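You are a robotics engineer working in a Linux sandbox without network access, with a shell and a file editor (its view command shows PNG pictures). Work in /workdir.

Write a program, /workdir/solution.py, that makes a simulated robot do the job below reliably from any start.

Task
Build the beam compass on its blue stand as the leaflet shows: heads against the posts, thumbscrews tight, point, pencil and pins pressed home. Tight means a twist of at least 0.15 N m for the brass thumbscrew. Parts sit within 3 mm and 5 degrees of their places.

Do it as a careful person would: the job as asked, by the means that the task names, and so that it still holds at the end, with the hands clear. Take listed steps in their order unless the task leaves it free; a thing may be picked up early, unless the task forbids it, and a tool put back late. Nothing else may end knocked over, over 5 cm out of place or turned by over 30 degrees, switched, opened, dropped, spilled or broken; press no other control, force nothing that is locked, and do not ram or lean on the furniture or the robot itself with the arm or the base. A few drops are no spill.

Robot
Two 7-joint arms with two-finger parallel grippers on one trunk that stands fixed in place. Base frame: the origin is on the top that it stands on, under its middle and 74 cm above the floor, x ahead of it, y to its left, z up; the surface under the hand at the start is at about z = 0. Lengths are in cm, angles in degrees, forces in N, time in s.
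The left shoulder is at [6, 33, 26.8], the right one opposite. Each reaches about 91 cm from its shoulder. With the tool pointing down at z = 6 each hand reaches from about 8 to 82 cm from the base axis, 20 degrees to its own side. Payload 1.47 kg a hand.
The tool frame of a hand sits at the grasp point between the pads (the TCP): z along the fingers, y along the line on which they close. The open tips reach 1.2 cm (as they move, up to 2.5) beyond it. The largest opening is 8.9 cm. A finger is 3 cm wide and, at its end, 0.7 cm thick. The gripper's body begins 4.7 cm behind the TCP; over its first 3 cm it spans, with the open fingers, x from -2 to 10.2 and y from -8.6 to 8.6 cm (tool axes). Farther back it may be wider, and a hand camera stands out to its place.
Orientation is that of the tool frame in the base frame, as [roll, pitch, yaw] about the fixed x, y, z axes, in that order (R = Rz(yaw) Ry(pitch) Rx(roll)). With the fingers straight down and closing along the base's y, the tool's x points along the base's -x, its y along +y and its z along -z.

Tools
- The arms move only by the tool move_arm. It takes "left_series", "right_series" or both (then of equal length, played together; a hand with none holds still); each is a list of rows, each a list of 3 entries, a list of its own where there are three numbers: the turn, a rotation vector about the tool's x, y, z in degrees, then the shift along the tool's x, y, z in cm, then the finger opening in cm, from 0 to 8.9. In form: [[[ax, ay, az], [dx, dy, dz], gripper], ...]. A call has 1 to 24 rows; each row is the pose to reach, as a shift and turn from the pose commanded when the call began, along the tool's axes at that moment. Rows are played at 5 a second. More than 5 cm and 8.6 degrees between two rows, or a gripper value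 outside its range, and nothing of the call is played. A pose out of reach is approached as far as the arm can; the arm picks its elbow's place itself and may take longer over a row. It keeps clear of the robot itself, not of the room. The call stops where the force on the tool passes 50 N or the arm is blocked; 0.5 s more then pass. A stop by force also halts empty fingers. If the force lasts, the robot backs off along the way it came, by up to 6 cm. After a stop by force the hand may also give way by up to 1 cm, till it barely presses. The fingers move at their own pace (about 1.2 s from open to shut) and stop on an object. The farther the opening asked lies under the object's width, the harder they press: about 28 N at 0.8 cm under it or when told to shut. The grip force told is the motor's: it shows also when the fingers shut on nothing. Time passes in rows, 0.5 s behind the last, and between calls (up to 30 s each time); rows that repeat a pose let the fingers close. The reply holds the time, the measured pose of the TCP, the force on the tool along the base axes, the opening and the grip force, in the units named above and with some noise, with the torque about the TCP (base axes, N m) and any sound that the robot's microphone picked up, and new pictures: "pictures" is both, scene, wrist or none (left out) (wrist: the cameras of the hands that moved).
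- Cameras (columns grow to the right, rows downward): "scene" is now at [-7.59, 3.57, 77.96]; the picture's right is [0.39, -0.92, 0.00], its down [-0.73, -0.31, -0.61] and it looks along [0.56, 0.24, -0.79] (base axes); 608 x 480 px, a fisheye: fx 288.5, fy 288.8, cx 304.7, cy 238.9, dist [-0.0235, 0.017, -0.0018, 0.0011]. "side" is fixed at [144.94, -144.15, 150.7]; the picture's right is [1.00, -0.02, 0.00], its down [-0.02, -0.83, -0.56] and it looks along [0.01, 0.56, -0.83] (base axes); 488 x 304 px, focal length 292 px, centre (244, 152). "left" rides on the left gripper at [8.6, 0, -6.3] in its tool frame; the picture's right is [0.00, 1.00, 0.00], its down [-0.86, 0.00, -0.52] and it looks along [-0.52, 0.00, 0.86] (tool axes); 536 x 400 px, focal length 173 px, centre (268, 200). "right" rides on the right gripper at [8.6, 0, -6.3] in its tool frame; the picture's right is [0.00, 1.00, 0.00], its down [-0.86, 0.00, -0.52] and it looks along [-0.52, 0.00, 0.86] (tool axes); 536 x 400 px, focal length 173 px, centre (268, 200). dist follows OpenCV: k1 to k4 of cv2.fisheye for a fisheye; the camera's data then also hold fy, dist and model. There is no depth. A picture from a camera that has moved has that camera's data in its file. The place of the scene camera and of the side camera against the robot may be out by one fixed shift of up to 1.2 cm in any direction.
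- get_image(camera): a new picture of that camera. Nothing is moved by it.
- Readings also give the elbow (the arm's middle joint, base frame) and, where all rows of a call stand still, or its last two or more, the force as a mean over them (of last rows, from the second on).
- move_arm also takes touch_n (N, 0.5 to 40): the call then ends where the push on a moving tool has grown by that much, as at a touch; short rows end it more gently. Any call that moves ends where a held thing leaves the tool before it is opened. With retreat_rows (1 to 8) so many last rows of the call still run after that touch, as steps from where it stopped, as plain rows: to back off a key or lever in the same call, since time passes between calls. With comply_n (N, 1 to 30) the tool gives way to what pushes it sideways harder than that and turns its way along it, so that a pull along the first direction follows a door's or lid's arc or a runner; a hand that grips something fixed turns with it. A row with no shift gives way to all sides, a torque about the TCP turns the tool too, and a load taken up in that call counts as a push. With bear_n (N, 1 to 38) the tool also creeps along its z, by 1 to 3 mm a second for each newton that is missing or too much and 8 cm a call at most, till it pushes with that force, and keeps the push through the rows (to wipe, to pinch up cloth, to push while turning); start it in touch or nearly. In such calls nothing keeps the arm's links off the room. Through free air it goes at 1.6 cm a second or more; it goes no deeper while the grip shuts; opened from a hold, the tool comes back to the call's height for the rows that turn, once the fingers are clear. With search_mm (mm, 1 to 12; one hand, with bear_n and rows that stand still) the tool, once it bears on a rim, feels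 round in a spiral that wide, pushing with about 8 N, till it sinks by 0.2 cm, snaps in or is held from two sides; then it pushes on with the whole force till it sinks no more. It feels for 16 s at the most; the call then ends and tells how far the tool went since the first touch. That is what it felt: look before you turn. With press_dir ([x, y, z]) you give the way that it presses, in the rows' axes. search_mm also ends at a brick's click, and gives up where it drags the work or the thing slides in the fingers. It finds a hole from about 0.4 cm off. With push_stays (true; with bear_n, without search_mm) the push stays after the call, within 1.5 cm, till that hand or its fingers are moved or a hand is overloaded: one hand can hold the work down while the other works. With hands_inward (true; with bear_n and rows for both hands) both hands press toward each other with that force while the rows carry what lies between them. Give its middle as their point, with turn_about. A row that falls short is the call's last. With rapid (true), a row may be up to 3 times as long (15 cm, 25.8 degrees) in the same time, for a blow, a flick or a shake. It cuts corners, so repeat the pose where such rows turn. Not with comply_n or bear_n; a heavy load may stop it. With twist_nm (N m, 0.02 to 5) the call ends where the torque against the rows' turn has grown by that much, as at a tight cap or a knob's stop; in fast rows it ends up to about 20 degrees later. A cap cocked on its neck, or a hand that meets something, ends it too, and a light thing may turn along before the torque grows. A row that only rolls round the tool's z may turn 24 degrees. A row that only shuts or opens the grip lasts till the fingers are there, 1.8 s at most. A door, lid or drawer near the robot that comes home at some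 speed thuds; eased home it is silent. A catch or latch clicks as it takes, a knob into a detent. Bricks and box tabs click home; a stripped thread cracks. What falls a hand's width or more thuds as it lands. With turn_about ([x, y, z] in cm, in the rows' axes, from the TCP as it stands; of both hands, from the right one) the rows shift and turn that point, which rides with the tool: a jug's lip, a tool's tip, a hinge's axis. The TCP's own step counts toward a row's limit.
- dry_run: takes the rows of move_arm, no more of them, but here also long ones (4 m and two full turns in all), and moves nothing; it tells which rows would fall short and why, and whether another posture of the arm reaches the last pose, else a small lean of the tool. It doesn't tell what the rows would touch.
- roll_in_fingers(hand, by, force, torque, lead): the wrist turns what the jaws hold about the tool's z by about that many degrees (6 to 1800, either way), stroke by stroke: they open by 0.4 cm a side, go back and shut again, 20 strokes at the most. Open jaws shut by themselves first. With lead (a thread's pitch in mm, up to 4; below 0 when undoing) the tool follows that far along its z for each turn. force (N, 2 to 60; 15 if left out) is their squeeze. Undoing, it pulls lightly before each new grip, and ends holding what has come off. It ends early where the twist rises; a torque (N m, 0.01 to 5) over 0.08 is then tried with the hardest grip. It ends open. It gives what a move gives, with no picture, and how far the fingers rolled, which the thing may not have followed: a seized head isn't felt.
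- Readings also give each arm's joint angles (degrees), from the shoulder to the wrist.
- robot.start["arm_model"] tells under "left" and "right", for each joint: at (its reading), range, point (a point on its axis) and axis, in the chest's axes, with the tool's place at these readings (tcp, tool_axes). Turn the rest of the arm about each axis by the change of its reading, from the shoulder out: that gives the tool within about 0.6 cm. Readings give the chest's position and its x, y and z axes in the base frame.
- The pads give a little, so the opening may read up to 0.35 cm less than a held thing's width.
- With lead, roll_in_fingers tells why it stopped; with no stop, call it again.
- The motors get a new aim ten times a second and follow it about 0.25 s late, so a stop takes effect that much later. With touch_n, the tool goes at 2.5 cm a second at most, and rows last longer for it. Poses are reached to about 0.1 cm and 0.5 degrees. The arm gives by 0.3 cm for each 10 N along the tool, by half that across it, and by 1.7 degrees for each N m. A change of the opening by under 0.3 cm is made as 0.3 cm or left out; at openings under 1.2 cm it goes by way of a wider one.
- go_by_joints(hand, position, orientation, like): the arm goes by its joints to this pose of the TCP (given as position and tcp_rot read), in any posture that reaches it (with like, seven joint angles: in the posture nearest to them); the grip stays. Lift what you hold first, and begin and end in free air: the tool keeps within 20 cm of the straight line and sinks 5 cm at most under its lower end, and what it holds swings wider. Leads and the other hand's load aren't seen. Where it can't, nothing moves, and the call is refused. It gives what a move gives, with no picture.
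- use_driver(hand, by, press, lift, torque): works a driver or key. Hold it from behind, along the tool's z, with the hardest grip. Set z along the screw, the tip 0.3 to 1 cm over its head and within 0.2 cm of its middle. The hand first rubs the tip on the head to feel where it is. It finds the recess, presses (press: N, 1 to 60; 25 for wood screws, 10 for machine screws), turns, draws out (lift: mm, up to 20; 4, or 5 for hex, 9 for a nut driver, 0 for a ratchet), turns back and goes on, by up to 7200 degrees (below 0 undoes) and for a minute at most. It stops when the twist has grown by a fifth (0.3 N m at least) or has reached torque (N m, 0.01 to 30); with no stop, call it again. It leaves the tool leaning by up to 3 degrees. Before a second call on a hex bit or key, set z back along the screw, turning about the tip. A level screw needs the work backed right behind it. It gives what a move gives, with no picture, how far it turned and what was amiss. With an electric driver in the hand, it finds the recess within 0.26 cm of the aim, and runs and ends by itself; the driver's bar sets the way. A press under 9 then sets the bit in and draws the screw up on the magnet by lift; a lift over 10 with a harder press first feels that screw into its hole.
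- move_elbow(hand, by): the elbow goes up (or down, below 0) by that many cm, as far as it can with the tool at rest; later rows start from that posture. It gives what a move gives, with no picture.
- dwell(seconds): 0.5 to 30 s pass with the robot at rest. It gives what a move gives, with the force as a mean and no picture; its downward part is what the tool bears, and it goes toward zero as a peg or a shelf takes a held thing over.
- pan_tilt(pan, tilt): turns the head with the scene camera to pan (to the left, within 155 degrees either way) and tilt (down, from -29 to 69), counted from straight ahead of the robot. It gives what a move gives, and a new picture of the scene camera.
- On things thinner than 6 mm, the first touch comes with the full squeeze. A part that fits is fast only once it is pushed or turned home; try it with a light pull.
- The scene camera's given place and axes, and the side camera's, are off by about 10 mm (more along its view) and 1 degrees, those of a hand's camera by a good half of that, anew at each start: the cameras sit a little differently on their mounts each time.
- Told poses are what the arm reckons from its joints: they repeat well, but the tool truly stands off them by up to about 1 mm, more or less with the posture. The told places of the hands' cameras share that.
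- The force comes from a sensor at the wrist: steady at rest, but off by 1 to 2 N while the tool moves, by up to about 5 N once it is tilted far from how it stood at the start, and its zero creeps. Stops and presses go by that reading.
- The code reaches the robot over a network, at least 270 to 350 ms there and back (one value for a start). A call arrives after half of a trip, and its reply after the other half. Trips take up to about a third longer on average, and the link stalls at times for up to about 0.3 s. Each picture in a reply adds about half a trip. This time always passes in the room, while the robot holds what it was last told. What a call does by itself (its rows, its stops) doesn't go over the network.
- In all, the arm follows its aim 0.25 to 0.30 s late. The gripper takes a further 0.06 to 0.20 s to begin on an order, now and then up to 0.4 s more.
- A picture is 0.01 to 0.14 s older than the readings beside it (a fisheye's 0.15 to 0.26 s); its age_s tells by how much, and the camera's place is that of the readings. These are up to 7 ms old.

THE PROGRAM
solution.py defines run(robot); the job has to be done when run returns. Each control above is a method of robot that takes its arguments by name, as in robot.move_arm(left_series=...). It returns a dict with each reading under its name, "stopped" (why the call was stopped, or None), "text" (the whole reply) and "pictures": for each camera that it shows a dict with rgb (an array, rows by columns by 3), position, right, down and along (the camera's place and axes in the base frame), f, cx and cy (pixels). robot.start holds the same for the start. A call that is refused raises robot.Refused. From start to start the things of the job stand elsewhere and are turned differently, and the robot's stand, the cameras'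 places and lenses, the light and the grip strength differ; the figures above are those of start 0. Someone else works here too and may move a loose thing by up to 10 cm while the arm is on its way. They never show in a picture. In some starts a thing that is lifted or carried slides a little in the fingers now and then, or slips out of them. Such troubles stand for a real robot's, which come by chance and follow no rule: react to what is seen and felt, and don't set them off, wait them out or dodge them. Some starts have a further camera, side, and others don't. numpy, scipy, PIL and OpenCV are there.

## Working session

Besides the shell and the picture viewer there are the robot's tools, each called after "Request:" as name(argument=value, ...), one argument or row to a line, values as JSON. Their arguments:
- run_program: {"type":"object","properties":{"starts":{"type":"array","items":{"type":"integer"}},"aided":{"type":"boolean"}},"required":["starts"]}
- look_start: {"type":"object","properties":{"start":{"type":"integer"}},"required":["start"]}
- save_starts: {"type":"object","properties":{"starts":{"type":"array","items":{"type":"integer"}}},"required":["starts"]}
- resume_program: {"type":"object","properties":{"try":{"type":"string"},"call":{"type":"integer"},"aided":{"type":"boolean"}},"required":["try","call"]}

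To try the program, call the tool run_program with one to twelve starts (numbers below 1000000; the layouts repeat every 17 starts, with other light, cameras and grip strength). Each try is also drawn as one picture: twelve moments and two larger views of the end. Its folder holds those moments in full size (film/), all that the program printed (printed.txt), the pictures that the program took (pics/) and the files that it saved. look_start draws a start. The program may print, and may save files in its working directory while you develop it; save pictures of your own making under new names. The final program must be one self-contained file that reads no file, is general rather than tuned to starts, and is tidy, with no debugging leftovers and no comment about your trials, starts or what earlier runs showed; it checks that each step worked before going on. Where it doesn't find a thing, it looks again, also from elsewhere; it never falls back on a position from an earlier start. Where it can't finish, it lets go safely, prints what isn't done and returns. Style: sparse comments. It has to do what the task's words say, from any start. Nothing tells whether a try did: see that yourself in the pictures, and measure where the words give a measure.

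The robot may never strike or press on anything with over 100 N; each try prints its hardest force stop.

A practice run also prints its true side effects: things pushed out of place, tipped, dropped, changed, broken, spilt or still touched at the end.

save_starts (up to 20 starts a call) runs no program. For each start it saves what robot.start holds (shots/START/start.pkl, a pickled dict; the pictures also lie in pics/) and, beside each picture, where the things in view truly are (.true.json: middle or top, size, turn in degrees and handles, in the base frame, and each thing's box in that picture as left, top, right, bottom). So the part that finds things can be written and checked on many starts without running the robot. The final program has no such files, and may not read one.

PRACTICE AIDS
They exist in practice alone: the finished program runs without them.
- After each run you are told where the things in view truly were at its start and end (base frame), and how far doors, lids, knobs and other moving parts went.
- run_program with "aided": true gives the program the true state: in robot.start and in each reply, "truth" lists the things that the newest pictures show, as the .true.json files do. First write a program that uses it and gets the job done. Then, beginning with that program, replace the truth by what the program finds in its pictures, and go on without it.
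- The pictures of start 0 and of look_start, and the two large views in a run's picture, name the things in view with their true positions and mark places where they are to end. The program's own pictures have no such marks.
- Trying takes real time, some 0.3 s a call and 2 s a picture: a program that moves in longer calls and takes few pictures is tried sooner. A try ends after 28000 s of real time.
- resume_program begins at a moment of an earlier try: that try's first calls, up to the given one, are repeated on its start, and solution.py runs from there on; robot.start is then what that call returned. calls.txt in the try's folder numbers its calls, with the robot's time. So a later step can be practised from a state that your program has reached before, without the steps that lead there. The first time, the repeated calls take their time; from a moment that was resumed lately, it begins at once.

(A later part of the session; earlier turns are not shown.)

```bash
mkdir -p /workdir/dev && cd /workdir/dev && cat > base0.py <<'E'
import math, pickle, time
import numpy as np
import cv2
from scipy.spatial.transform import Rotation as Rot

def rpy(a): return Rot.from_euler('xyz', a, degrees=True).as_matrix()
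def Rz(d): return Rot.from_euler('z', d, degrees=True).as_matrix()
def Ry(d): return Rot.from_euler('y', d, degrees=True).as_matrix()
def Rx(d): return Rot.from_euler('x', d, degrees=True).as_matrix()
DOWN = np.diag([-1., 1., -1.])

class Arm:
    def __init__(s, robot, side):
        s.robot, s.side = robot, side
        s.last = robot.start
        s.p = np.array(robot.start[side + '_position'], float)
        s.R = rpy(robot.start[side + '_tcp_rot'])
        s.g = 8.9
    def sync(s, r):
        s.p = np.array(r[s.side + '_position'], float); s.R = rpy(r[s.side + '_tcp_rot']); s.last = r
    def go(s, p=None, R=None, g=None, step=4.0, astep=8.0, hold=0, **kw):
        p = s.p if p is None else np.array(p, float); R = s.R if R is None else R
        if g is not None: s.g = g
        while True:
            d = s.R.T @ (p - s.p); w = Rot.from_matrix(s.R.T @ R).as_rotvec(degrees=True)
            n = max(1, math.ceil(np.linalg.norm(d) / step), math.ceil(np.linalg.norm(w) / astep))
            m = min(n, 24 - hold)
            rows = [[(w * k / n).tolist(), (d * k / n).tolist(), s.g] for k in range(1, m + 1)]
            k2 = dict(kw)
            if m == n: rows += [rows[-1]] * hold
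            else: k2.pop('pictures', None)
            r = s.robot.move_arm(**{s.side + '_series': rows}, **k2)
            s.last = r
            if r['stopped']:
                print('stopped', r['stopped']); s.sync(r); return r
            s.p = s.p + s.R @ (d * m / n); s.R = s.R @ Rot.from_rotvec(w * m / n, degrees=True).as_matrix()
            if m == n:
                e = np.linalg.norm(np.array(r[s.side + '_position']) - s.p)
                if e > 0.5: print('short', e, r['text']); s.sync(r)
                return r
E
cat > ex1.py <<'E'
def run(robot):
    log = []
    L, R = Arm(robot, 'left'), Arm(robot, 'right')
    def snap(a, p, Rm):
        r = a.go(p, Rm, pictures='wrist')
        log.append(r); print(len(log), r['text'])
    L.go([45, 40, 30])
    R.go([45, -15, 30])
    snap(R, [42, 0, 20], DOWN)
    snap(R, [42, 0, 13], DOWN)
    snap(R, [42, 10, 13], DOWN)
    snap(R, [42, 0, 30], DOWN)
    snap(R, [38, 0, 28], Ry(50) @ DOWN)
    snap(R, [36, 0, 24], Ry(70) @ DOWN)
    snap(R, [33, -10, 20], Ry(70) @ DOWN)
    snap(R, [33, 10, 20], Ry(70) @ DOWN)
    pickle.dump(log, open('log.pkl', 'wb'))
E
cat base0.py ex1.py > ../solution.py
```

```text
(no output)
```

Request:
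run_program(
  starts=[2],
  aided=true,
)

```text
start 2: the program ran to its end; ended at 20 s after 10 calls; force stops 0; side effects: compass leaflet is still touched; picture: runs/003_start2/film.png
truly, at the start (base frame, cm): compass beam middle [54.0, 5.0, 2.7], turned 90.0 degrees; dark sliding head middle [31.6, -18.9, 2.7], turned 110.0 degrees; red sliding head middle [31.0, 30.6, 2.7], turned 92.0 degrees; brass thumbscrew middle [33.7, -33.5, 1.7], turned 166.0 degrees; steel centre point middle [48.5, -18.0, 4.9], turned 90.0 degrees; black stop pin middle [41.4, -32.3, 1.5], turned -144.0 degrees; brass thumbscrew middle [37.3, 41.5, 1.7], turned 75.0 degrees; blue pencil stub middle [48.6, 28.0, 4.9], turned 90.0 degrees; black stop pin middle [47.6, 42.3, 1.5], turned -176.0 degrees; compass stand middle [39.5, 5.0, 4.6], turned 90.0 degrees; compass leaflet middle [17.0, -1.1, 13.3], turned 91.0 degrees; compass board middle [44.5, 5.0, 2.2], turned 90.0 degrees
truly, at the end (base frame, cm): compass beam middle [54.0, 5.0, 2.7], turned 90.0 degrees; dark sliding head middle [31.6, -18.9, 2.7], turned 110.0 degrees; red sliding head middle [31.0, 30.6, 2.7], turned 92.0 degrees; brass thumbscrew middle [33.7, -33.5, 1.7], turned 166.0 degrees; brass thumbscrew middle [37.3, 41.5, 1.7], turned 75.0 degrees; blue pencil stub middle [48.6, 28.0, 4.9], turned 90.0 degrees; black stop pin middle [47.6, 42.3, 1.5], turned -176.0 degrees; compass stand middle [39.5, 5.0, 4.6], turned 90.0 degrees; compass leaflet middle [17.0, -1.1, 13.3], turned 91.0 degrees; compass board middle [44.5, 5.0, 2.2], turned 90.0 degrees
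[0.01, 0.0, 26.82]
chest axes: [[1.0, 0.0, 0.0], [0.0, 1.0, 0.0], [0.0, 0.0, 1.0]]
head pan, tilt: [24.2, 40.3]
6 time: 16.1
left_position: [44.99, 40.03, 30.01]
left_tcp_rot: [-180.0, 0.1, -180.0]
left_contact_force: [0.1, 0.0, -0.1]
left_moment: [-0.01, 0.02, -0.01]
left_width: 8.88
left_gripper_force: 0.0
left_joint angles: [-8.0, -16.1, -1.9, 121.7, -0.5, 74.3, 170.3]
left_elbow: [2.89, 32.69, 56.4]
right_position: [36.04, -0.02, 23.97]
right_tcp_rot: [-179.6, -69.9, 179.7]
right_contact_force: [0.0, -0.5, 0.1]
right_moment: [0.02, -0.03, -0.06]
right_width: 8.88
right_gripper_force: 0.2
right_joint angles: [27.0, 43.5, 3.7, 69.5, 34.3, 127.6, -143.5]
right_elbow: [27.19, -21.81, 44.41]
right joints allow a turn about the tool's z of: [340.0, -40.0]
chest position: [0.01, 0.0, 26.82]
chest axes: [[1.0, 0.0, 0.0], [0.0, 1.0, 0.0], [0.0, 0.0, 1.0]]
head pan, tilt: [24.2, 40.3]
7 time: 17.9
left_position: [45.0, 40.01, 30.0]
left_tcp_rot: [-179.9, 0.1, -180.0]
left_contact_force: [0.2, 0.0, -0.1]
left_moment: [-0.01, 0.03, 0.0]
left_width: 8.88
left_gripper_force: 0.0
left_joint angles: [-8.0, -16.1, -1.9, 121.7, -0.5, 74.3, 170.3]
left_elbow: [2.89, 32.69, 56.4]
right_position: [33.02, -10.03, 19.98]
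right_tcp_rot: [-179.9, -70.0, 179.8]
right_contact_force: [0.1, 0.0, -0.3]
right_moment: [-0.01, 0.04, 0.0]
right_width: 8.88
right_gripper_force: 0.0
right_joint angles: [23.4, 31.3, -0.5, 95.0, 25.1, 119.7, -158.9]
right_elbow: [24.08, -25.19, 49.1]
right joints allow a turn about the tool's z of: [360.0, -20.0]
chest position: [0.01, 0.0, 26.82]
chest axes: [[1.0, -0.0001, 0.0], [0.0001, 1.0, 0.0], [0.0, 0.0, 1.0]]
head pan, tilt: [24.2, 40.3]
8 time: 19.9
left_position: [44.99, 40.03, 30.01]
left_tcp_rot: [-180.0, 0.1, -180.0]
left_contact_force: [0.2, 0.1, -0.1]
left_moment: [-0.02, 0.02, 0.0]
left_width: 8.88
left_gripper_force: 0.0
left_joint angles: [-8.0, -16.2, -1.9, 121.7, -0.5, 74.3, 170.3]
left_elbow: [2.89, 32.69, 56.4]
right_position: [32.95, 10.09, 19.97]
right_tcp_rot: [-179.5, -69.9, 179.8]
right_contact_force: [0.2, 0.1, -0.2]
right_moment: [-0.02, 0.02, 0.02]
right_width: 8.88
right_gripper_force: 0.0
right_joint angles: [34.4, 54.3, 7.4, 58.8, 39.6, 121.4, -134.8]
right_elbow: [27.82, -17.32, 39.7]
right joints allow a turn about the tool's z of: [320.0, -40.0]
the right upper arm leant on something, up to 6 N
chest position: [0.01, 0.0, 26.82]
chest axes: [[1.0, 0.0, 0.0], [0.0, 1.0, 0.0], [0.0, 0.0, 1.0]]
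head pan, tilt: [24.2, 40.3]
```

```bash
cd /workdir; ls -R runs/003_start2; cat runs/003_start2/calls.txt
```

```text
runs/003_start2:
calls.txt
film
film.png
log.pkl
pics
printed.txt
solution.py

runs/003_start2/film:
00_0s.png
01_0s.png
02_6s.png
03_6s.png
04_6s.png
05_12s.png
06_12s.png
07_18s.png
08_18s.png
09_18s.png
10_20s.png
11_20s.png

runs/003_start2/pics:
000_left.json
000_left.png
000_right.json
000_right.png
000_scene.json
000_scene.png
000_side.json
000_side.png
003_right.json
003_right.png
005_right.json
005_right.png
006_right.json
006_right.png
007_right.json
007_right.png
009_right.json
009_right.png
010_right.json
010_right.png
011_right.json
011_right.png
013_right.json
013_right.png
1 1.4 s move_arm
2 3.2 s move_arm
3 6.0 s move_arm
4 8.2 s move_arm
5 9.9 s move_arm
6 12.0 s move_arm
7 14.3 s move_arm
8 16.1 s move_arm
9 17.9 s move_arm
10 19.9 s move_arm
```

View /workdir/runs/003_start2/film.png

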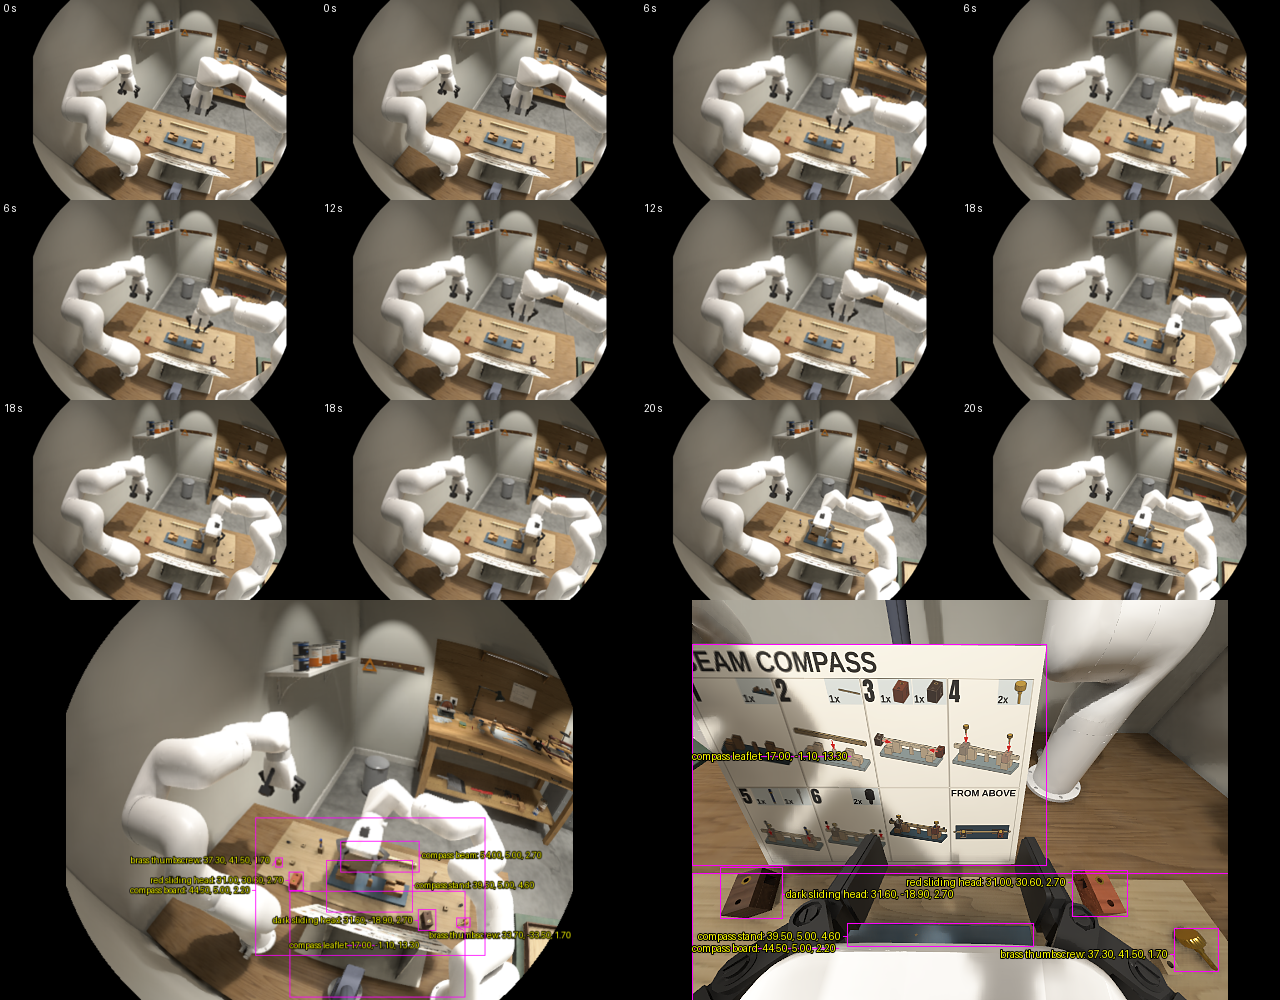

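```bash
cd /workdir; cat > dev/up.py <<'E'
import sys,cv2,numpy as np
# up.py out scale cols file[:x0,y0,x1,y1] ...
out,sc,cols=sys.argv[1],float(sys.argv[2]),int(sys.argv[3])
ims=[]
for a in sys.argv[4:]:
    f,*b=a.split(':'); im=cv2.imread(f)
    if b:
        x0,y0,x1,y1=map(int,b[0].split(',')); im=im[y0:y1,x0:x1]
    ims.append(cv2.resize(im,None,fx=sc,fy=sc,interpolation=cv2.INTER_CUBIC))
h=max(i.shape[0] for i in ims); w=max(i.shape[1] for i in ims)
rows=(len(ims)+cols-1)//cols
o=np.zeros((h*rows,w*cols,3),np.uint8)
for k,i in enumerate(ims): o[k//cols*h:k//cols*h+i.shape[0],k%cols*w:k%cols*w+i.shape[1]]=i
cv2.imwrite(out,o)
E
mkdir -p v; P=runs/003_start2/pics; python3 dev/up.py v/a.png 2.5 1 $P/010_right.png;  python3 dev/up.py v/b.png 2.5 1 $P/006_right.png; python3 dev/up.py v/c.png 2.5 1 $P/003_right.png
```

```text
(no output)
```

View /workdir/v/a.png

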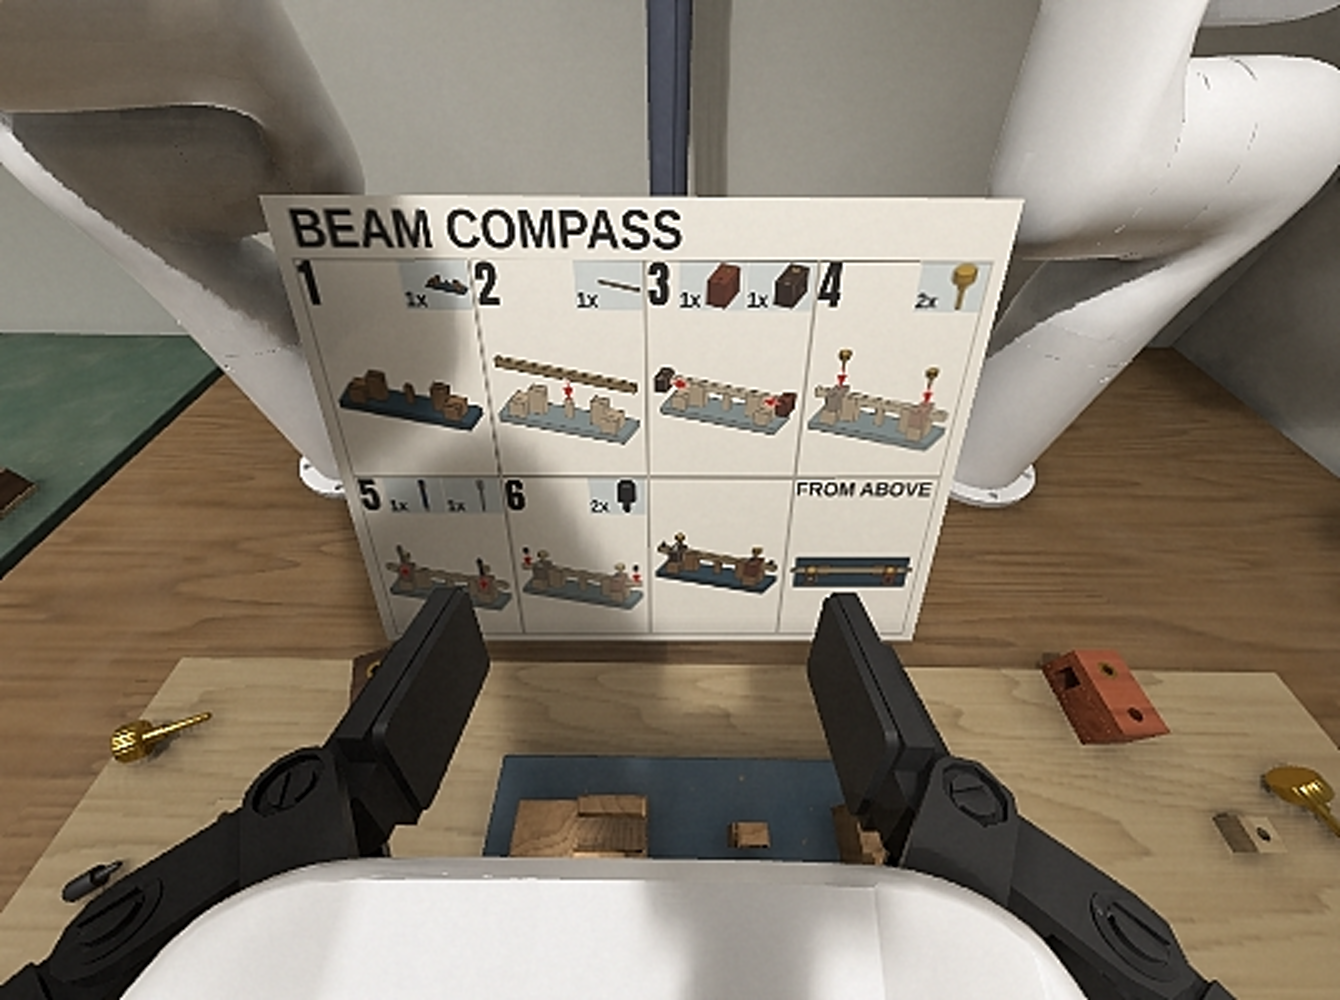

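View /workdir/v/b.png

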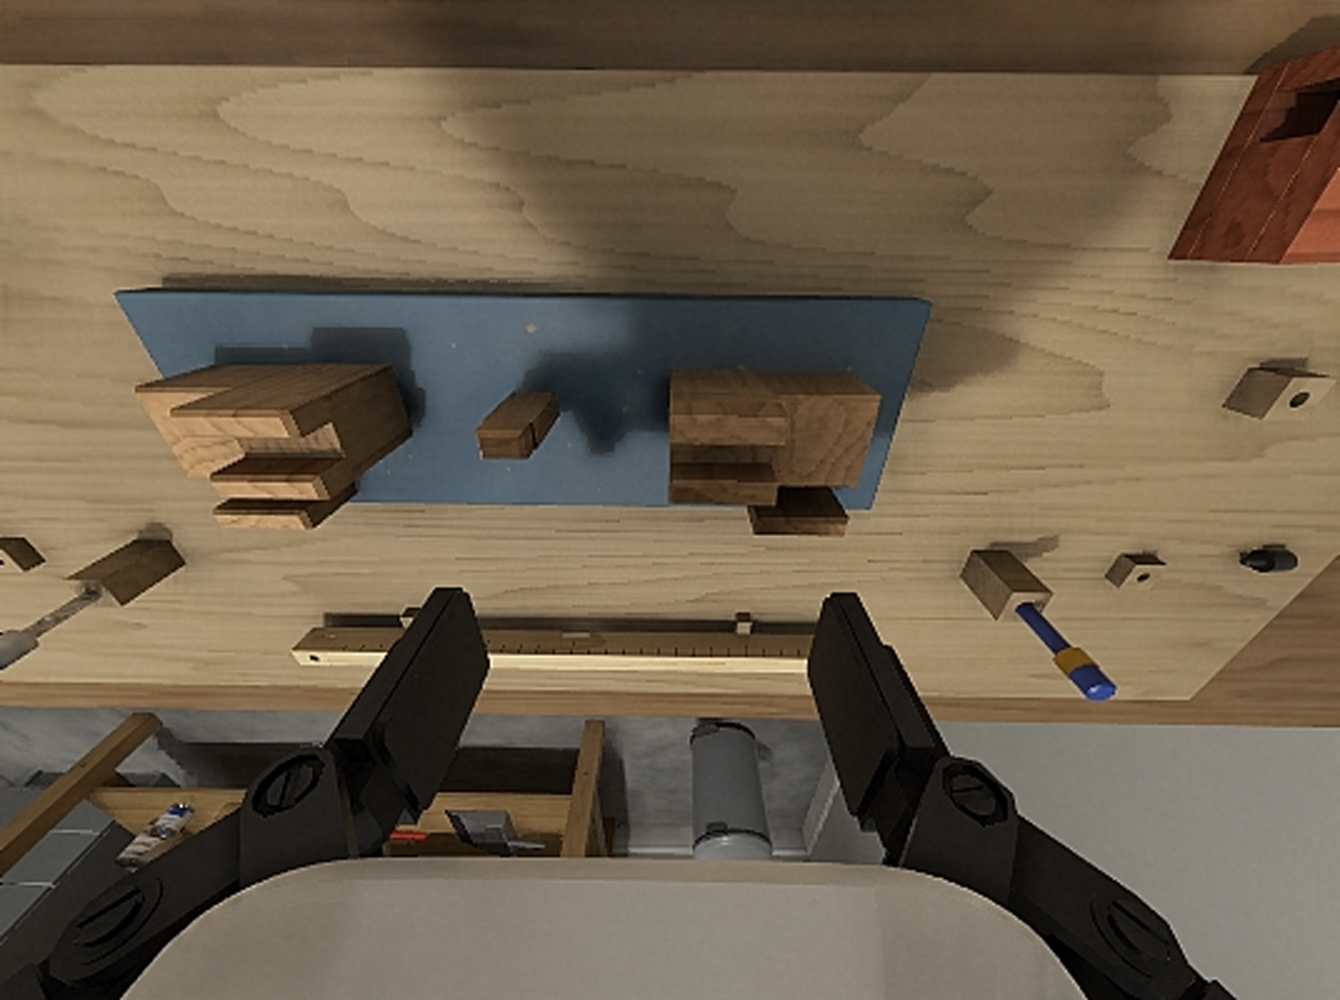

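```bash
cd /workdir/dev && cat > ex2.py <<'E'
def run(robot):
    log = []
    L, R = Arm(robot, 'left'), Arm(robot, 'right')
    def snap(a, p, Rm, tag=''):
        r = a.go(p, Rm, pictures='wrist', hold=2)
        r['tag'] = tag; r['side'] = a.side
        log.append(r); print(len(log)-1, tag, r[a.side+'_position'], r[a.side+'_joint angles'], r[a.side+'_elbow'], [l for l in r['text'].split('\n') if 'lean' in l])
    def view(a, tgt, dist, yaw, pitch=0, roll=0, tag=''):
        Rm = Rz(yaw) @ Ry(pitch) @ Rx(roll) @ DOWN
        cam = np.array(tgt) - dist * (Rm @ np.array([-0.33, 0, 0.944]))
        p = cam - Rm @ np.array([8.6, 0, -6.3])
        snap(a, p, Rm, tag)
    L.go([45, 42, 30])
    R.go([45, -15, 30])
    for yaw, pitch, roll in [(0,0,0),(0,20,0),(0,-25,0),(0,0,25),(0,0,-20),(-45,0,0),(-90,0,0),(-90,-25,0),(-135,0,0),(-170,-10,0),(-90,0,0),(0,0,0),(45,0,0),(90,0,0),(90,-25,0),(45,10,0)]:
        view(R, [39.5, -4, 6], 15, yaw, pitch, roll, 'standR')
    view(R, [39.5, 5, 6], 13, 0, 0, 0, 'mid')
    view(R, [39.5, 5, 6], 13, 0, -25, 0, 'mid')
    view(R, [54, 5, 3], 12, 0, -25, 0, 'beam')
    view(R, [54, -8, 3], 12, 0, 10, 0, 'beam')
    R.go([45, -15, 22], DOWN)
    for yaw, pitch in [(0,0),(-45,-25),(-90,-25),(-135,-20),(-90,0)]:
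        view(R, [31.6, -18.9, 3], 14, yaw, pitch, 0, 'dark')
    R.go([45, -25, 22], DOWN)
    for yaw, pitch in [(0,10),(-70,0),(0,-20)]:
        view(R, [33.7, -33.5, 1.7], 12, yaw, pitch, 0, 'screw')
    for yaw, pitch in [(0,10),(-70,0),(0,-20)]:
        view(R, [41.4, -32.3, 1.5], 12, yaw, pitch, 0, 'pin')
    R.go([45, -25, 22], DOWN)
    for yaw, pitch in [(0,-25),(-70,-25),(0,0)]:
        view(R, [48.5, -18, 6.5], 14, yaw, pitch, 0, 'point')
    R.go([42, -10, 30], DOWN)
    R.go([36, -10, 26], Ry(60) @ DOWN)
    for p in [(27,-12,16),(27,-3,16),(30.5,-3,9),(30.5,-12,9)]:
        snap(R, p, Ry(60) @ DOWN, 'leaf')
    R.go([36, -10, 26], Ry(60) @ DOWN)
    R.go([45, -35, 30], DOWN)
    L.go([36, 12, 26], Ry(60) @ DOWN)
    for p in [(27,13,16),(27,4,16),(30.5,13,9)]:
        snap(L, p, Ry(60) @ DOWN, 'leaf')
    L.go([36, 12, 26], Ry(60) @ DOWN)
    L.go([42, 15, 24], DOWN)
    for yaw, pitch, roll in [(0,0,0),(0,20,0),(0,-25,0),(0,0,-25),(45,0,0),(90,0,0),(90,-25,0),(135,0,0),(45,0,0),(-45,0,0),(-90,0,0)]:
        view(L, [39.5, 14, 6], 15, yaw, pitch, roll, 'standL')
    L.go([45, 25, 22], DOWN)
    for yaw, pitch in [(0,0),(45,-25),(90,-25),(135,-20),(90,0)]:
        view(L, [31, 30.6, 3], 14, yaw, pitch, 0, 'red')
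    L.go([45, 25, 22], DOWN)
    for yaw, pitch in [(0,-25),(70,-25),(0,0)]:
        view(L, [48.6, 28, 6.5], 14, yaw, pitch, 0, 'pencil')
    L.go([45, 38, 22], DOWN)
    for yaw, pitch in [(0,10),(70,0),(0,-20)]:
        view(L, [38, 39, 1.7], 12, yaw, pitch, 0, 'screw')
    for yaw, pitch in [(0,10),(70,0),(0,-20)]:
        view(L, [47.6, 40, 1.5], 12, yaw, pitch, 0, 'pin')
    L.go([45, 38, 28], DOWN)
    pickle.dump(log, open('log.pkl', 'wb'))
E
cat base0.py ex2.py > ../solution.py
```

```text
(no output)
```

Request:
run_program(
  starts=[2],
)

```text
start 2: the program ran to its end; ended at 196 s after 82 calls; force stops 0; side effects: none; picture: runs/004_start2/film.png
truly, at the start (base frame, cm): compass beam middle [54.0, 5.0, 2.7], turned 90.0 degrees; dark sliding head middle [31.6, -18.9, 2.7], turned 110.0 degrees; red sliding head middle [31.0, 30.6, 2.7], turned 92.0 degrees; brass thumbscrew middle [33.7, -33.5, 1.7], turned 166.0 degrees; steel centre point middle [48.5, -18.0, 4.9], turned 90.0 degrees; black stop pin middle [41.4, -32.3, 1.5], turned -144.0 degrees; brass thumbscrew middle [37.3, 41.5, 1.7], turned 75.0 degrees; blue pencil stub middle [48.6, 28.0, 4.9], turned 90.0 degrees; black stop pin middle [47.6, 42.3, 1.5], turned -176.0 degrees; compass stand middle [39.5, 5.0, 4.6], turned 90.0 degrees; compass leaflet middle [17.0, -1.1, 13.3], turned 91.0 degrees; compass board middle [44.5, 5.0, 2.2], turned 90.0 degrees
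truly, at the end (base frame, cm): compass beam middle [54.0, 5.0, 2.7], turned 90.0 degrees; dark sliding head middle [31.6, -18.9, 2.7], turned 110.0 degrees; red sliding head middle [31.0, 30.6, 2.7], turned 92.0 degrees; brass thumbscrew middle [33.7, -33.5, 1.7], turned 165.0 degrees; steel centre point middle [48.5, -18.0, 4.9], turned 90.0 degrees; black stop pin middle [41.4, -32.3, 1.5], turned -144.0 degrees; blue pencil stub middle [48.6, 28.0, 4.9], turned 90.0 degrees; black stop pin middle [47.6, 42.3, 1.5], turned -175.0 degrees; compass stand middle [39.5, 5.0, 4.6], turned 90.0 degrees; compass board middle [44.5, 5.0, 2.2], turned 90.0 degrees
0 degrees)
right_position: [45.09, -34.92, 29.8]
right_tcp_rot: [179.8, 0.0, 179.9]
right_contact_force: [-0.2, -0.4, 0.1]
right_moment: [0.06, -0.03, -0.01]
right_width: 8.88
right_gripper_force: 0.0
right_joint angles: [104.7, -79.2, -52.3, 115.9, -60.9, 117.1, -128.3]
right_elbow: [17.19, -59.23, 35.48]
left joints allow a turn about the tool's z of: [360.0, 0.0]
chest position: [0.01, 0.0, 26.82]
chest axes: [[1.0, 0.0, 0.0], [0.0, 1.0, 0.0], [0.0, 0.0, 1.0]]
head pan, tilt: [24.2, 40.3]
hardest press of base, trunk or arm so far: 56 N
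stops so far: 3
56 red [33.88, 30.72, 10.99] [-44.8, -62.4, 65.0, 166.3, 57.6, 57.3, 175.3] [-8.3, 11.98, 42.31] []
57 pencil [49.29, 27.98, 14.43] [-63.1, -33.2, 75.7, 148.5, 63.4, 28.2, 142.4] [3.81, 17.29, 52.02] []
stopped stopped in row 6 (left hand): the arm was blocked (upper arm on something outside); the commanded pose is now the measured one
58 pencil [49.04, 28.23, 14.53] [-69.6, -61.4, 81.8, 144.5, 67.9, 46.1, 176.0] [2.01, 7.42, 41.5] ['the left upper arm leant on something, up to 35 N']
59 pencil [52.57, 28.12, 13.42] [-97.8, -44.9, 92.9, 121.7, 50.4, 66.2, 150.2] [14.01, 13.01, 47.39] []
60 screw [43.4, 39.16, 5.8] [-109.7, -40.3, 99.5, 135.0, 45.6, 59.2, 137.2] [17.49, 16.31, 48.6] []
stopped stopped in row 10 (left hand): the arm was blocked (upper arm on something outside); the commanded pose is now the measured one
61 screw [39.79, 42.71, 6.53] [-104.3, -73.4, 84.4, 144.8, 75.4, 81.1, 176.1] [18.0, 7.21, 35.61] ['the left upper arm leant on something, up to 37 N']
stopped stopped in row 3 (left hand): the arm was blocked (upper arm on something outside); the commanded pose is now the measured one
62 screw [39.88, 42.11, 6.78] [-99.9, -69.1, 84.1, 147.5, 75.4, 74.7, 168.4] [15.79, 7.1, 37.7] ['the left upper arm leant on something, up to 56 N']
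63 pin [53.04, 39.98, 5.61] [-123.6, -65.3, 99.5, 111.5, 61.9, 79.7, 132.1] [25.28, 13.41, 38.31] []
stopped stopped in row 9 (left hand): the arm was blocked (upper arm on something outside); the commanded pose is now the measured one
64 pin [49.83, 43.65, 6.49] [-119.0, -74.1, 90.0, 123.9, 75.6, 83.0, 175.1] [24.21, 10.9, 34.8] ['the left upper arm leant on something, up to 30 N']
stopped stopped in row 8 (left hand): the arm was blocked (upper arm on something outside); the commanded pose is now the measured one
65 pin [50.21, 40.62, 7.27] [-104.7, -72.8, 88.6, 137.5, 89.2, 71.0, 132.1] [18.2, 7.29, 35.61] ['the left upper arm leant on something, up to 61 N']
```

```bash
cd /workdir; cat runs/004_start2/printed.txt | cut -c1-220 | head -120
```

```text
0 standR [43.18, -3.92, 13.86] [37.3, 6.8, 0.8, 124.4, -0.1, 48.8, -141.8] [12.91, -27.71, 55.31] []
1 standR [45.66, -4.02, 12.18] [30.7, 23.6, 0.9, 102.4, 10.6, 71.3, -153.3] [20.2, -24.51, 51.51] []
2 standR [39.51, -4.08, 14.65] [39.4, -6.9, 5.8, 144.9, -36.9, 28.9, -104.2] [7.0, -31.5, 56.48] []
3 standR [43.17, -7.29, 13.13] [111.8, -7.4, -83.5, 140.0, 28.0, 32.2, -175.3] [11.99, -33.99, 55.89] []
4 standR [43.26, -1.3, 13.38] [175.5, -37.3, -117.0, 102.7, -43.2, 82.8, -106.7] [25.91, -29.9, 48.7] []
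5 standR [42.14, -6.61, 13.85] [134.8, -23.9, -94.8, 128.2, -30.0, 53.6, -76.7] [18.39, -37.99, 53.39] []
6 standR [39.58, -7.64, 13.81] [118.5, -12.7, -80.1, 134.9, -17.0, 48.5, -40.0] [13.2, -35.4, 55.59] []
7 standR [39.55, -4.0, 14.66] [174.1, -29.0, -116.5, 109.6, -38.1, 84.0, -17.0] [22.61, -30.0, 51.29] []
8 standR [36.91, -6.57, 13.86] [115.5, -16.7, -73.5, 137.4, -21.4, 49.4, 11.9] [13.49, -37.11, 55.29] []
9 standR [37.31, -4.38, 14.33] [148.2, -13.0, -105.7, 125.8, -8.2, 59.2, 37.8] [15.4, -32.9, 55.0] []
10 standR [39.5, -7.62, 13.83] [124.7, -25.1, -84.3, 133.6, -31.5, 53.7, -29.1] [17.1, -39.92, 53.6] []
11 standR [43.19, -4.01, 13.82] [142.3, -46.1, -92.4, 120.5, -50.8, 67.8, -106.1] [26.01, -41.89, 47.0] []
12 standR [42.16, -1.41, 13.88] [147.2, -53.6, -90.3, 118.0, -56.9, 73.5, -145.1] [28.7, -41.4, 44.2] []
13 standR [39.54, -0.41, 13.85] [157.9, -99.2, -67.2, 118.0, -87.5, 114.4, -175.3] [34.9, -39.49, 24.1] []
short 3.644535299483052 time: 44.1
left_position: [44.94, 42.0, 30.02]
left_tcp_rot: [-180.0, 0.1, -180.0]
left_contact_force: [0.1, 0.1, 0.1]
left_moment: [-0.02, 0.0, 0.0]
left_width: 8.88
left_gripper_force: 0.0
left_joint angles: [-8.9, -15.5, -3.7, 121.0, -0.9, 74.3, 167.8]
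left_elbow: [3.19, 32.89, 56.4]
right_position: [39.44, -0.46, 13.86]
right_tcp_rot: [-179.9, 0.6, -90.1]
right_contact_force: [-0.1, -0.2, 0.1]
right_moment: [0.03, 0.0, 0.02]
right_width: 8.88
right_gripper_force: 0.0
right_joint angles: [158.0, -101.3, -66.1, 118.8, -88.9, 115.6, -175.2]
right_elbow: [34.81, -39.5, 23.2]
right hand out of reach, approached as far as the arm can: row 1 (row 1: joint 7 at its end (1 is at the shoulder); short by 0.8 cm and 6.0 degrees)
right joints allow a turn about the tool's z of: [350.0, 0.0]
chest position: [0.01, 0.0, 26.82]
chest axes: [[1.0, 0.0, 0.0], [0.0, 1.0, 0.0], [0.0, 0.0, 1.0]]
head pan, tilt: [24.2, 40.3]
14 standR [39.44, -0.46, 13.86] [158.0, -101.3, -66.1, 118.8, -88.9, 115.6, -175.2] [34.81, -39.5, 23.2] []
15 standR [43.1, -0.5, 13.04] [162.4, -89.6, -73.7, 102.2, -79.0, 113.3, -137.3] [35.4, -37.09, 28.5] []
16 mid [43.9, 4.99, 11.97] [164.9, -89.5, -76.3, 103.7, -86.0, 103.2, -90.7] [35.61, -35.7, 28.3] []
17 mid [40.91, 4.99, 13.27] [161.6, -81.9, -78.8, 124.2, -101.1, 101.0, -76.1] [34.99, -37.2, 32.02] []
18 beam [56.16, 4.94, 9.48] [163.3, -86.2, -85.9, 102.9, -110.0, 91.1, -94.3] [35.51, -36.4, 29.09] []
19 beam [59.47, -8.01, 7.07] [158.5, -91.5, -80.2, 79.2, -84.3, 104.5, -120.9] [35.22, -39.01, 26.88] []
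20 dark [35.6, -18.88, 9.87] [113.4, -96.4, -74.0, 147.9, -79.6, 103.9, -97.9] [22.29, -57.91, 24.99] []
21 dark [32.17, -19.37, 10.93] [122.9, -79.7, -69.2, 157.2, -81.2, 108.8, -35.5] [25.59, -54.19, 33.9] []
22 dark [31.62, -19.6, 10.89] [129.8, -72.1, -75.5, 143.1, -66.0, 109.0, 4.4] [27.5, -50.89, 37.0] []
23 dark [30.68, -19.83, 10.8] [120.2, -72.3, -77.1, 141.3, -56.8, 100.0, 37.9] [24.29, -54.3, 36.81] []
24 dark [31.66, -22.85, 9.95] [98.4, -92.3, -72.0, 157.9, -74.2, 98.8, -12.8] [15.2, -61.31, 27.19] []
25 screw [39.12, -33.5, 5.78] [92.6, -94.7, -81.8, 140.3, -78.3, 104.6, -125.6] [12.5, -62.0, 25.1] []
26 screw [35.33, -37.85, 6.64] [70.5, -94.3, -80.0, 155.3, -82.4, 98.0, -63.8] [1.1, -62.32, 25.5] []
27 screw [36.38, -33.49, 7.96] [60.7, -94.8, -82.3, 170.5, -98.7, 83.5, -128.5] [-3.79, -61.09, 24.99] []
28 pin [46.82, -32.26, 5.54] [105.4, -86.2, -85.7, 125.1, -76.6, 97.7, -128.6] [18.82, -59.79, 29.1] []
29 pin [42.99, -36.64, 6.45] [85.8, -83.6, -83.8, 141.5, -81.2, 88.9, -62.3] [9.12, -62.42, 30.6] []
30 pin [44.09, -32.24, 7.73] [80.5, -86.0, -84.1, 155.2, -99.7, 78.0, -122.1] [6.3, -62.68, 29.4] []
31 point [49.18, -17.98, 14.35] [112.1, -71.5, -77.2, 141.2, -93.0, 77.3, -101.9] [20.98, -56.5, 37.19] []
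32 point [48.77, -18.66, 14.39] [134.6, -57.3, -85.2, 121.1, -73.9, 97.5, -35.7] [26.91, -46.71, 43.01] []
33 point [52.49, -18.0, 13.34] [127.5, -76.2, -81.1, 114.8, -73.6, 91.8, -116.1] [27.29, -52.31, 34.61] []
34 leaf [27.03, -11.97, 16.01] [134.9, -85.6, -88.5, 118.0, -26.6, 104.3, -99.2] [30.29, -50.0, 29.19] []
35 leaf [27.03, -2.99, 16.03] [150.5, -85.1, -89.9, 108.8, -25.8, 98.4, -96.6] [33.99, -42.79, 29.3] []
36 leaf [30.55, -3.03, 8.96] [153.9, -88.4, -96.9, 100.9, -31.7, 99.4, -103.7] [34.61, -41.2, 27.0] []
37 leaf [30.5, -11.95, 8.92] [139.0, -87.0, -97.0, 110.6, -33.1, 103.6, -107.4] [31.5, -48.31, 27.7] []
38 leaf [27.02, 13.02, 16.05] [-87.8, -68.2, 91.7, 112.8, 46.8, 136.2, 153.2] [10.2, 5.59, 37.5] ['the left upper arm leant on something, up to 41 N']
39 leaf [27.02, 3.99, 16.02] [-86.7, -69.6, 93.2, 102.7, 60.2, 141.7, 168.1] [9.59, 5.21, 36.69] []
stopped stopped in row 5 (left hand): the arm was blocked (upper arm on something outside); the commanded pose is now the measured one
40 leaf [30.1, 11.66, 10.19] [-95.5, -70.0, 101.1, 106.9, 53.6, 131.3, 156.4] [13.81, 5.72, 35.8] ['the left upper arm leant on something, up to 55 N']
41 standL [43.11, 14.06, 13.86] [-72.9, -82.4, 74.2, 129.1, 73.9, 97.2, 155.9] [2.38, 3.9, 32.08] ['the left upper arm leant on something, up to 14 N']
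42 standL [45.6, 14.03, 12.17] [-93.6, -74.0, 84.6, 107.3, 65.4, 108.9, 157.0] [12.99, 5.39, 35.4] ['the left upper arm leant on something, up to 5 N']
43 standL [39.47, 14.06, 14.66] [-38.0, -73.0, 75.6, 153.7, 75.7, 56.6, 165.5] [-12.7, 12.01, 36.59] []
44 standL [43.15, 17.4, 13.13] [-73.2, -40.3, 77.8, 140.1, 70.0, 73.6, 143.7] [5.7, 14.19, 49.9] []
stopped stopped in row 6 (left hand): the arm was blocked (forearm on something outside); the commanded pose is now the measured one
45 standL [42.38, 16.82, 13.84] [-76.5, -91.8, 69.3, 137.8, 84.7, 107.4, 176.3] [3.9, 3.29, 27.8] ['the left forearm leant on something, up to 24 N']
short 3.0152611827170133 time: 149.2
left_position: [42.39, 16.79, 13.85]
left_tcp_rot: [-171.0, -1.8, -150.6]
left_contact_force: [-0.1, 0.2, 0.3]
left_moment: [-0.02, -0.01, -0.01]
left_width: 8.88
left_gripper_force: 0.1
left_joint angles: [-76.6, -91.6, 69.4, 137.7, 84.7, 107.5, 176.2]
left_elbow: [4.01, 3.3, 27.8]
left hand out of reach, approached as far as the arm can: row 1 (row 1: joint 7 at its end (1 is at the shoulder); short by 0.4 cm and 8.0 degrees)
right_position: [45.09, -34.91, 29.8]
right_tcp_rot: [179.8, 0.0, 179.9]
right_contact_force: [-0.2, 0.0, -0.1]
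right_moment: [0.01, -0.03, 0.0]
right_width: 8.88
right_gripper_force: 0.0
right_joint angles: [104.7, -79.2, -52.3, 115.9, -60.9, 117.1, -128.3]
right_elbow: [17.19, -59.23, 35.48]
left joints allow a turn about the tool's z of: [350.0, 0.0]
chest position: [0.01, 0.0, 26.82]
chest axes: [[1.0, 0.0, 0.0], [0.0, 1.0, 0.0], [0.0, 0.0, 1.0]]
head pan, tilt: [24.2, 40.3]
hardest press of base, trunk or arm so far: 54 N
stops so far: 2
46 standL [42.39, 16.79, 13.85] [-76.6, -91.6, 69.4, 137.7, 84.7, 107.5, 176.2] [4.01, 3.3, 27.8] []
short 4.1084335329307775 time: 150.4
left_position: [42.39, 16.79, 13.85]
left_tcp_rot: [-171.0, -1.8, -150.6]
left_contact_force: [0.0, 0.2, 0.2]
left_moment: [-0.02, 0.0, -0.01]
left_width: 8.88
left_gripper_force: 0.1
left_joint angles: [-76.6, -91.6, 69.4, 137.7, 84.7, 107.5, 176.2]
left_elbow: [4.01, 3.3, 27.8]
left hand out of reach, approached as far as the arm can: row 1 (row 1: joint 7 at its end (1 is at the shoulder); short by 0.5 cm and 8.0 degrees)
right_position: [45.09, -34.91, 29.8]
right_tcp_rot: [179.8, 0.0, 179.9]
right_contact_force: [-0.3, 0.0, -0.2]
right_moment: [0.01, -0.04, 0.0]
right_width: 8.88
right_gripper_force: 0.0
right_joint angles: [104.7, -79.2, -52.3, 115.9, -60.9, 117.1, -128.3]
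right_elbow: [17.19, -59.23, 35.48]
left joints allow a turn about the tool's z of: [350.0, 0.0]
chest position: [0.01, 0.0, 26.82]
chest axes: [[1.0, 0.0, 0.0], [0.0, 1.0, 0.0], [0.0, 0.0, 1.0]]
head pan, tilt: [24.2, 40.3]
hardest press of base, trunk or arm so far: 54 N
stops so far: 2
47 standL [42.39, 16.79, 13.85] [-76.6, -91.6, 69.4, 137.7, 84.7, 107.5, 176.2] [4.01, 3.3, 27.8] []
```

```bash
cd /workdir; mkdir -p d2; python3 - <<'E'
import pickle,cv2
log=pickle.load(open('runs/004_start2/log.pkl','rb'))
for i,r in enumerate(log):
    cv2.imwrite(f'd2/{i}.png',r['pictures'][r['side']]['rgb'][...,::-1])
E
python3 dev/up.py v/a.png 1.8 2 d2/34.png:0,0,536,300 d2/35.png:0,0,536,300 d2/39.png:0,0,536,300 d2/38.png:0,0,536,300;  python3 dev/up.py v/b.png 1.8 2 d2/37.png:0,0,536,300 d2/36.png:0,0,536,300 d2/40.png:0,0,536,300
```

```text
(no output)
```

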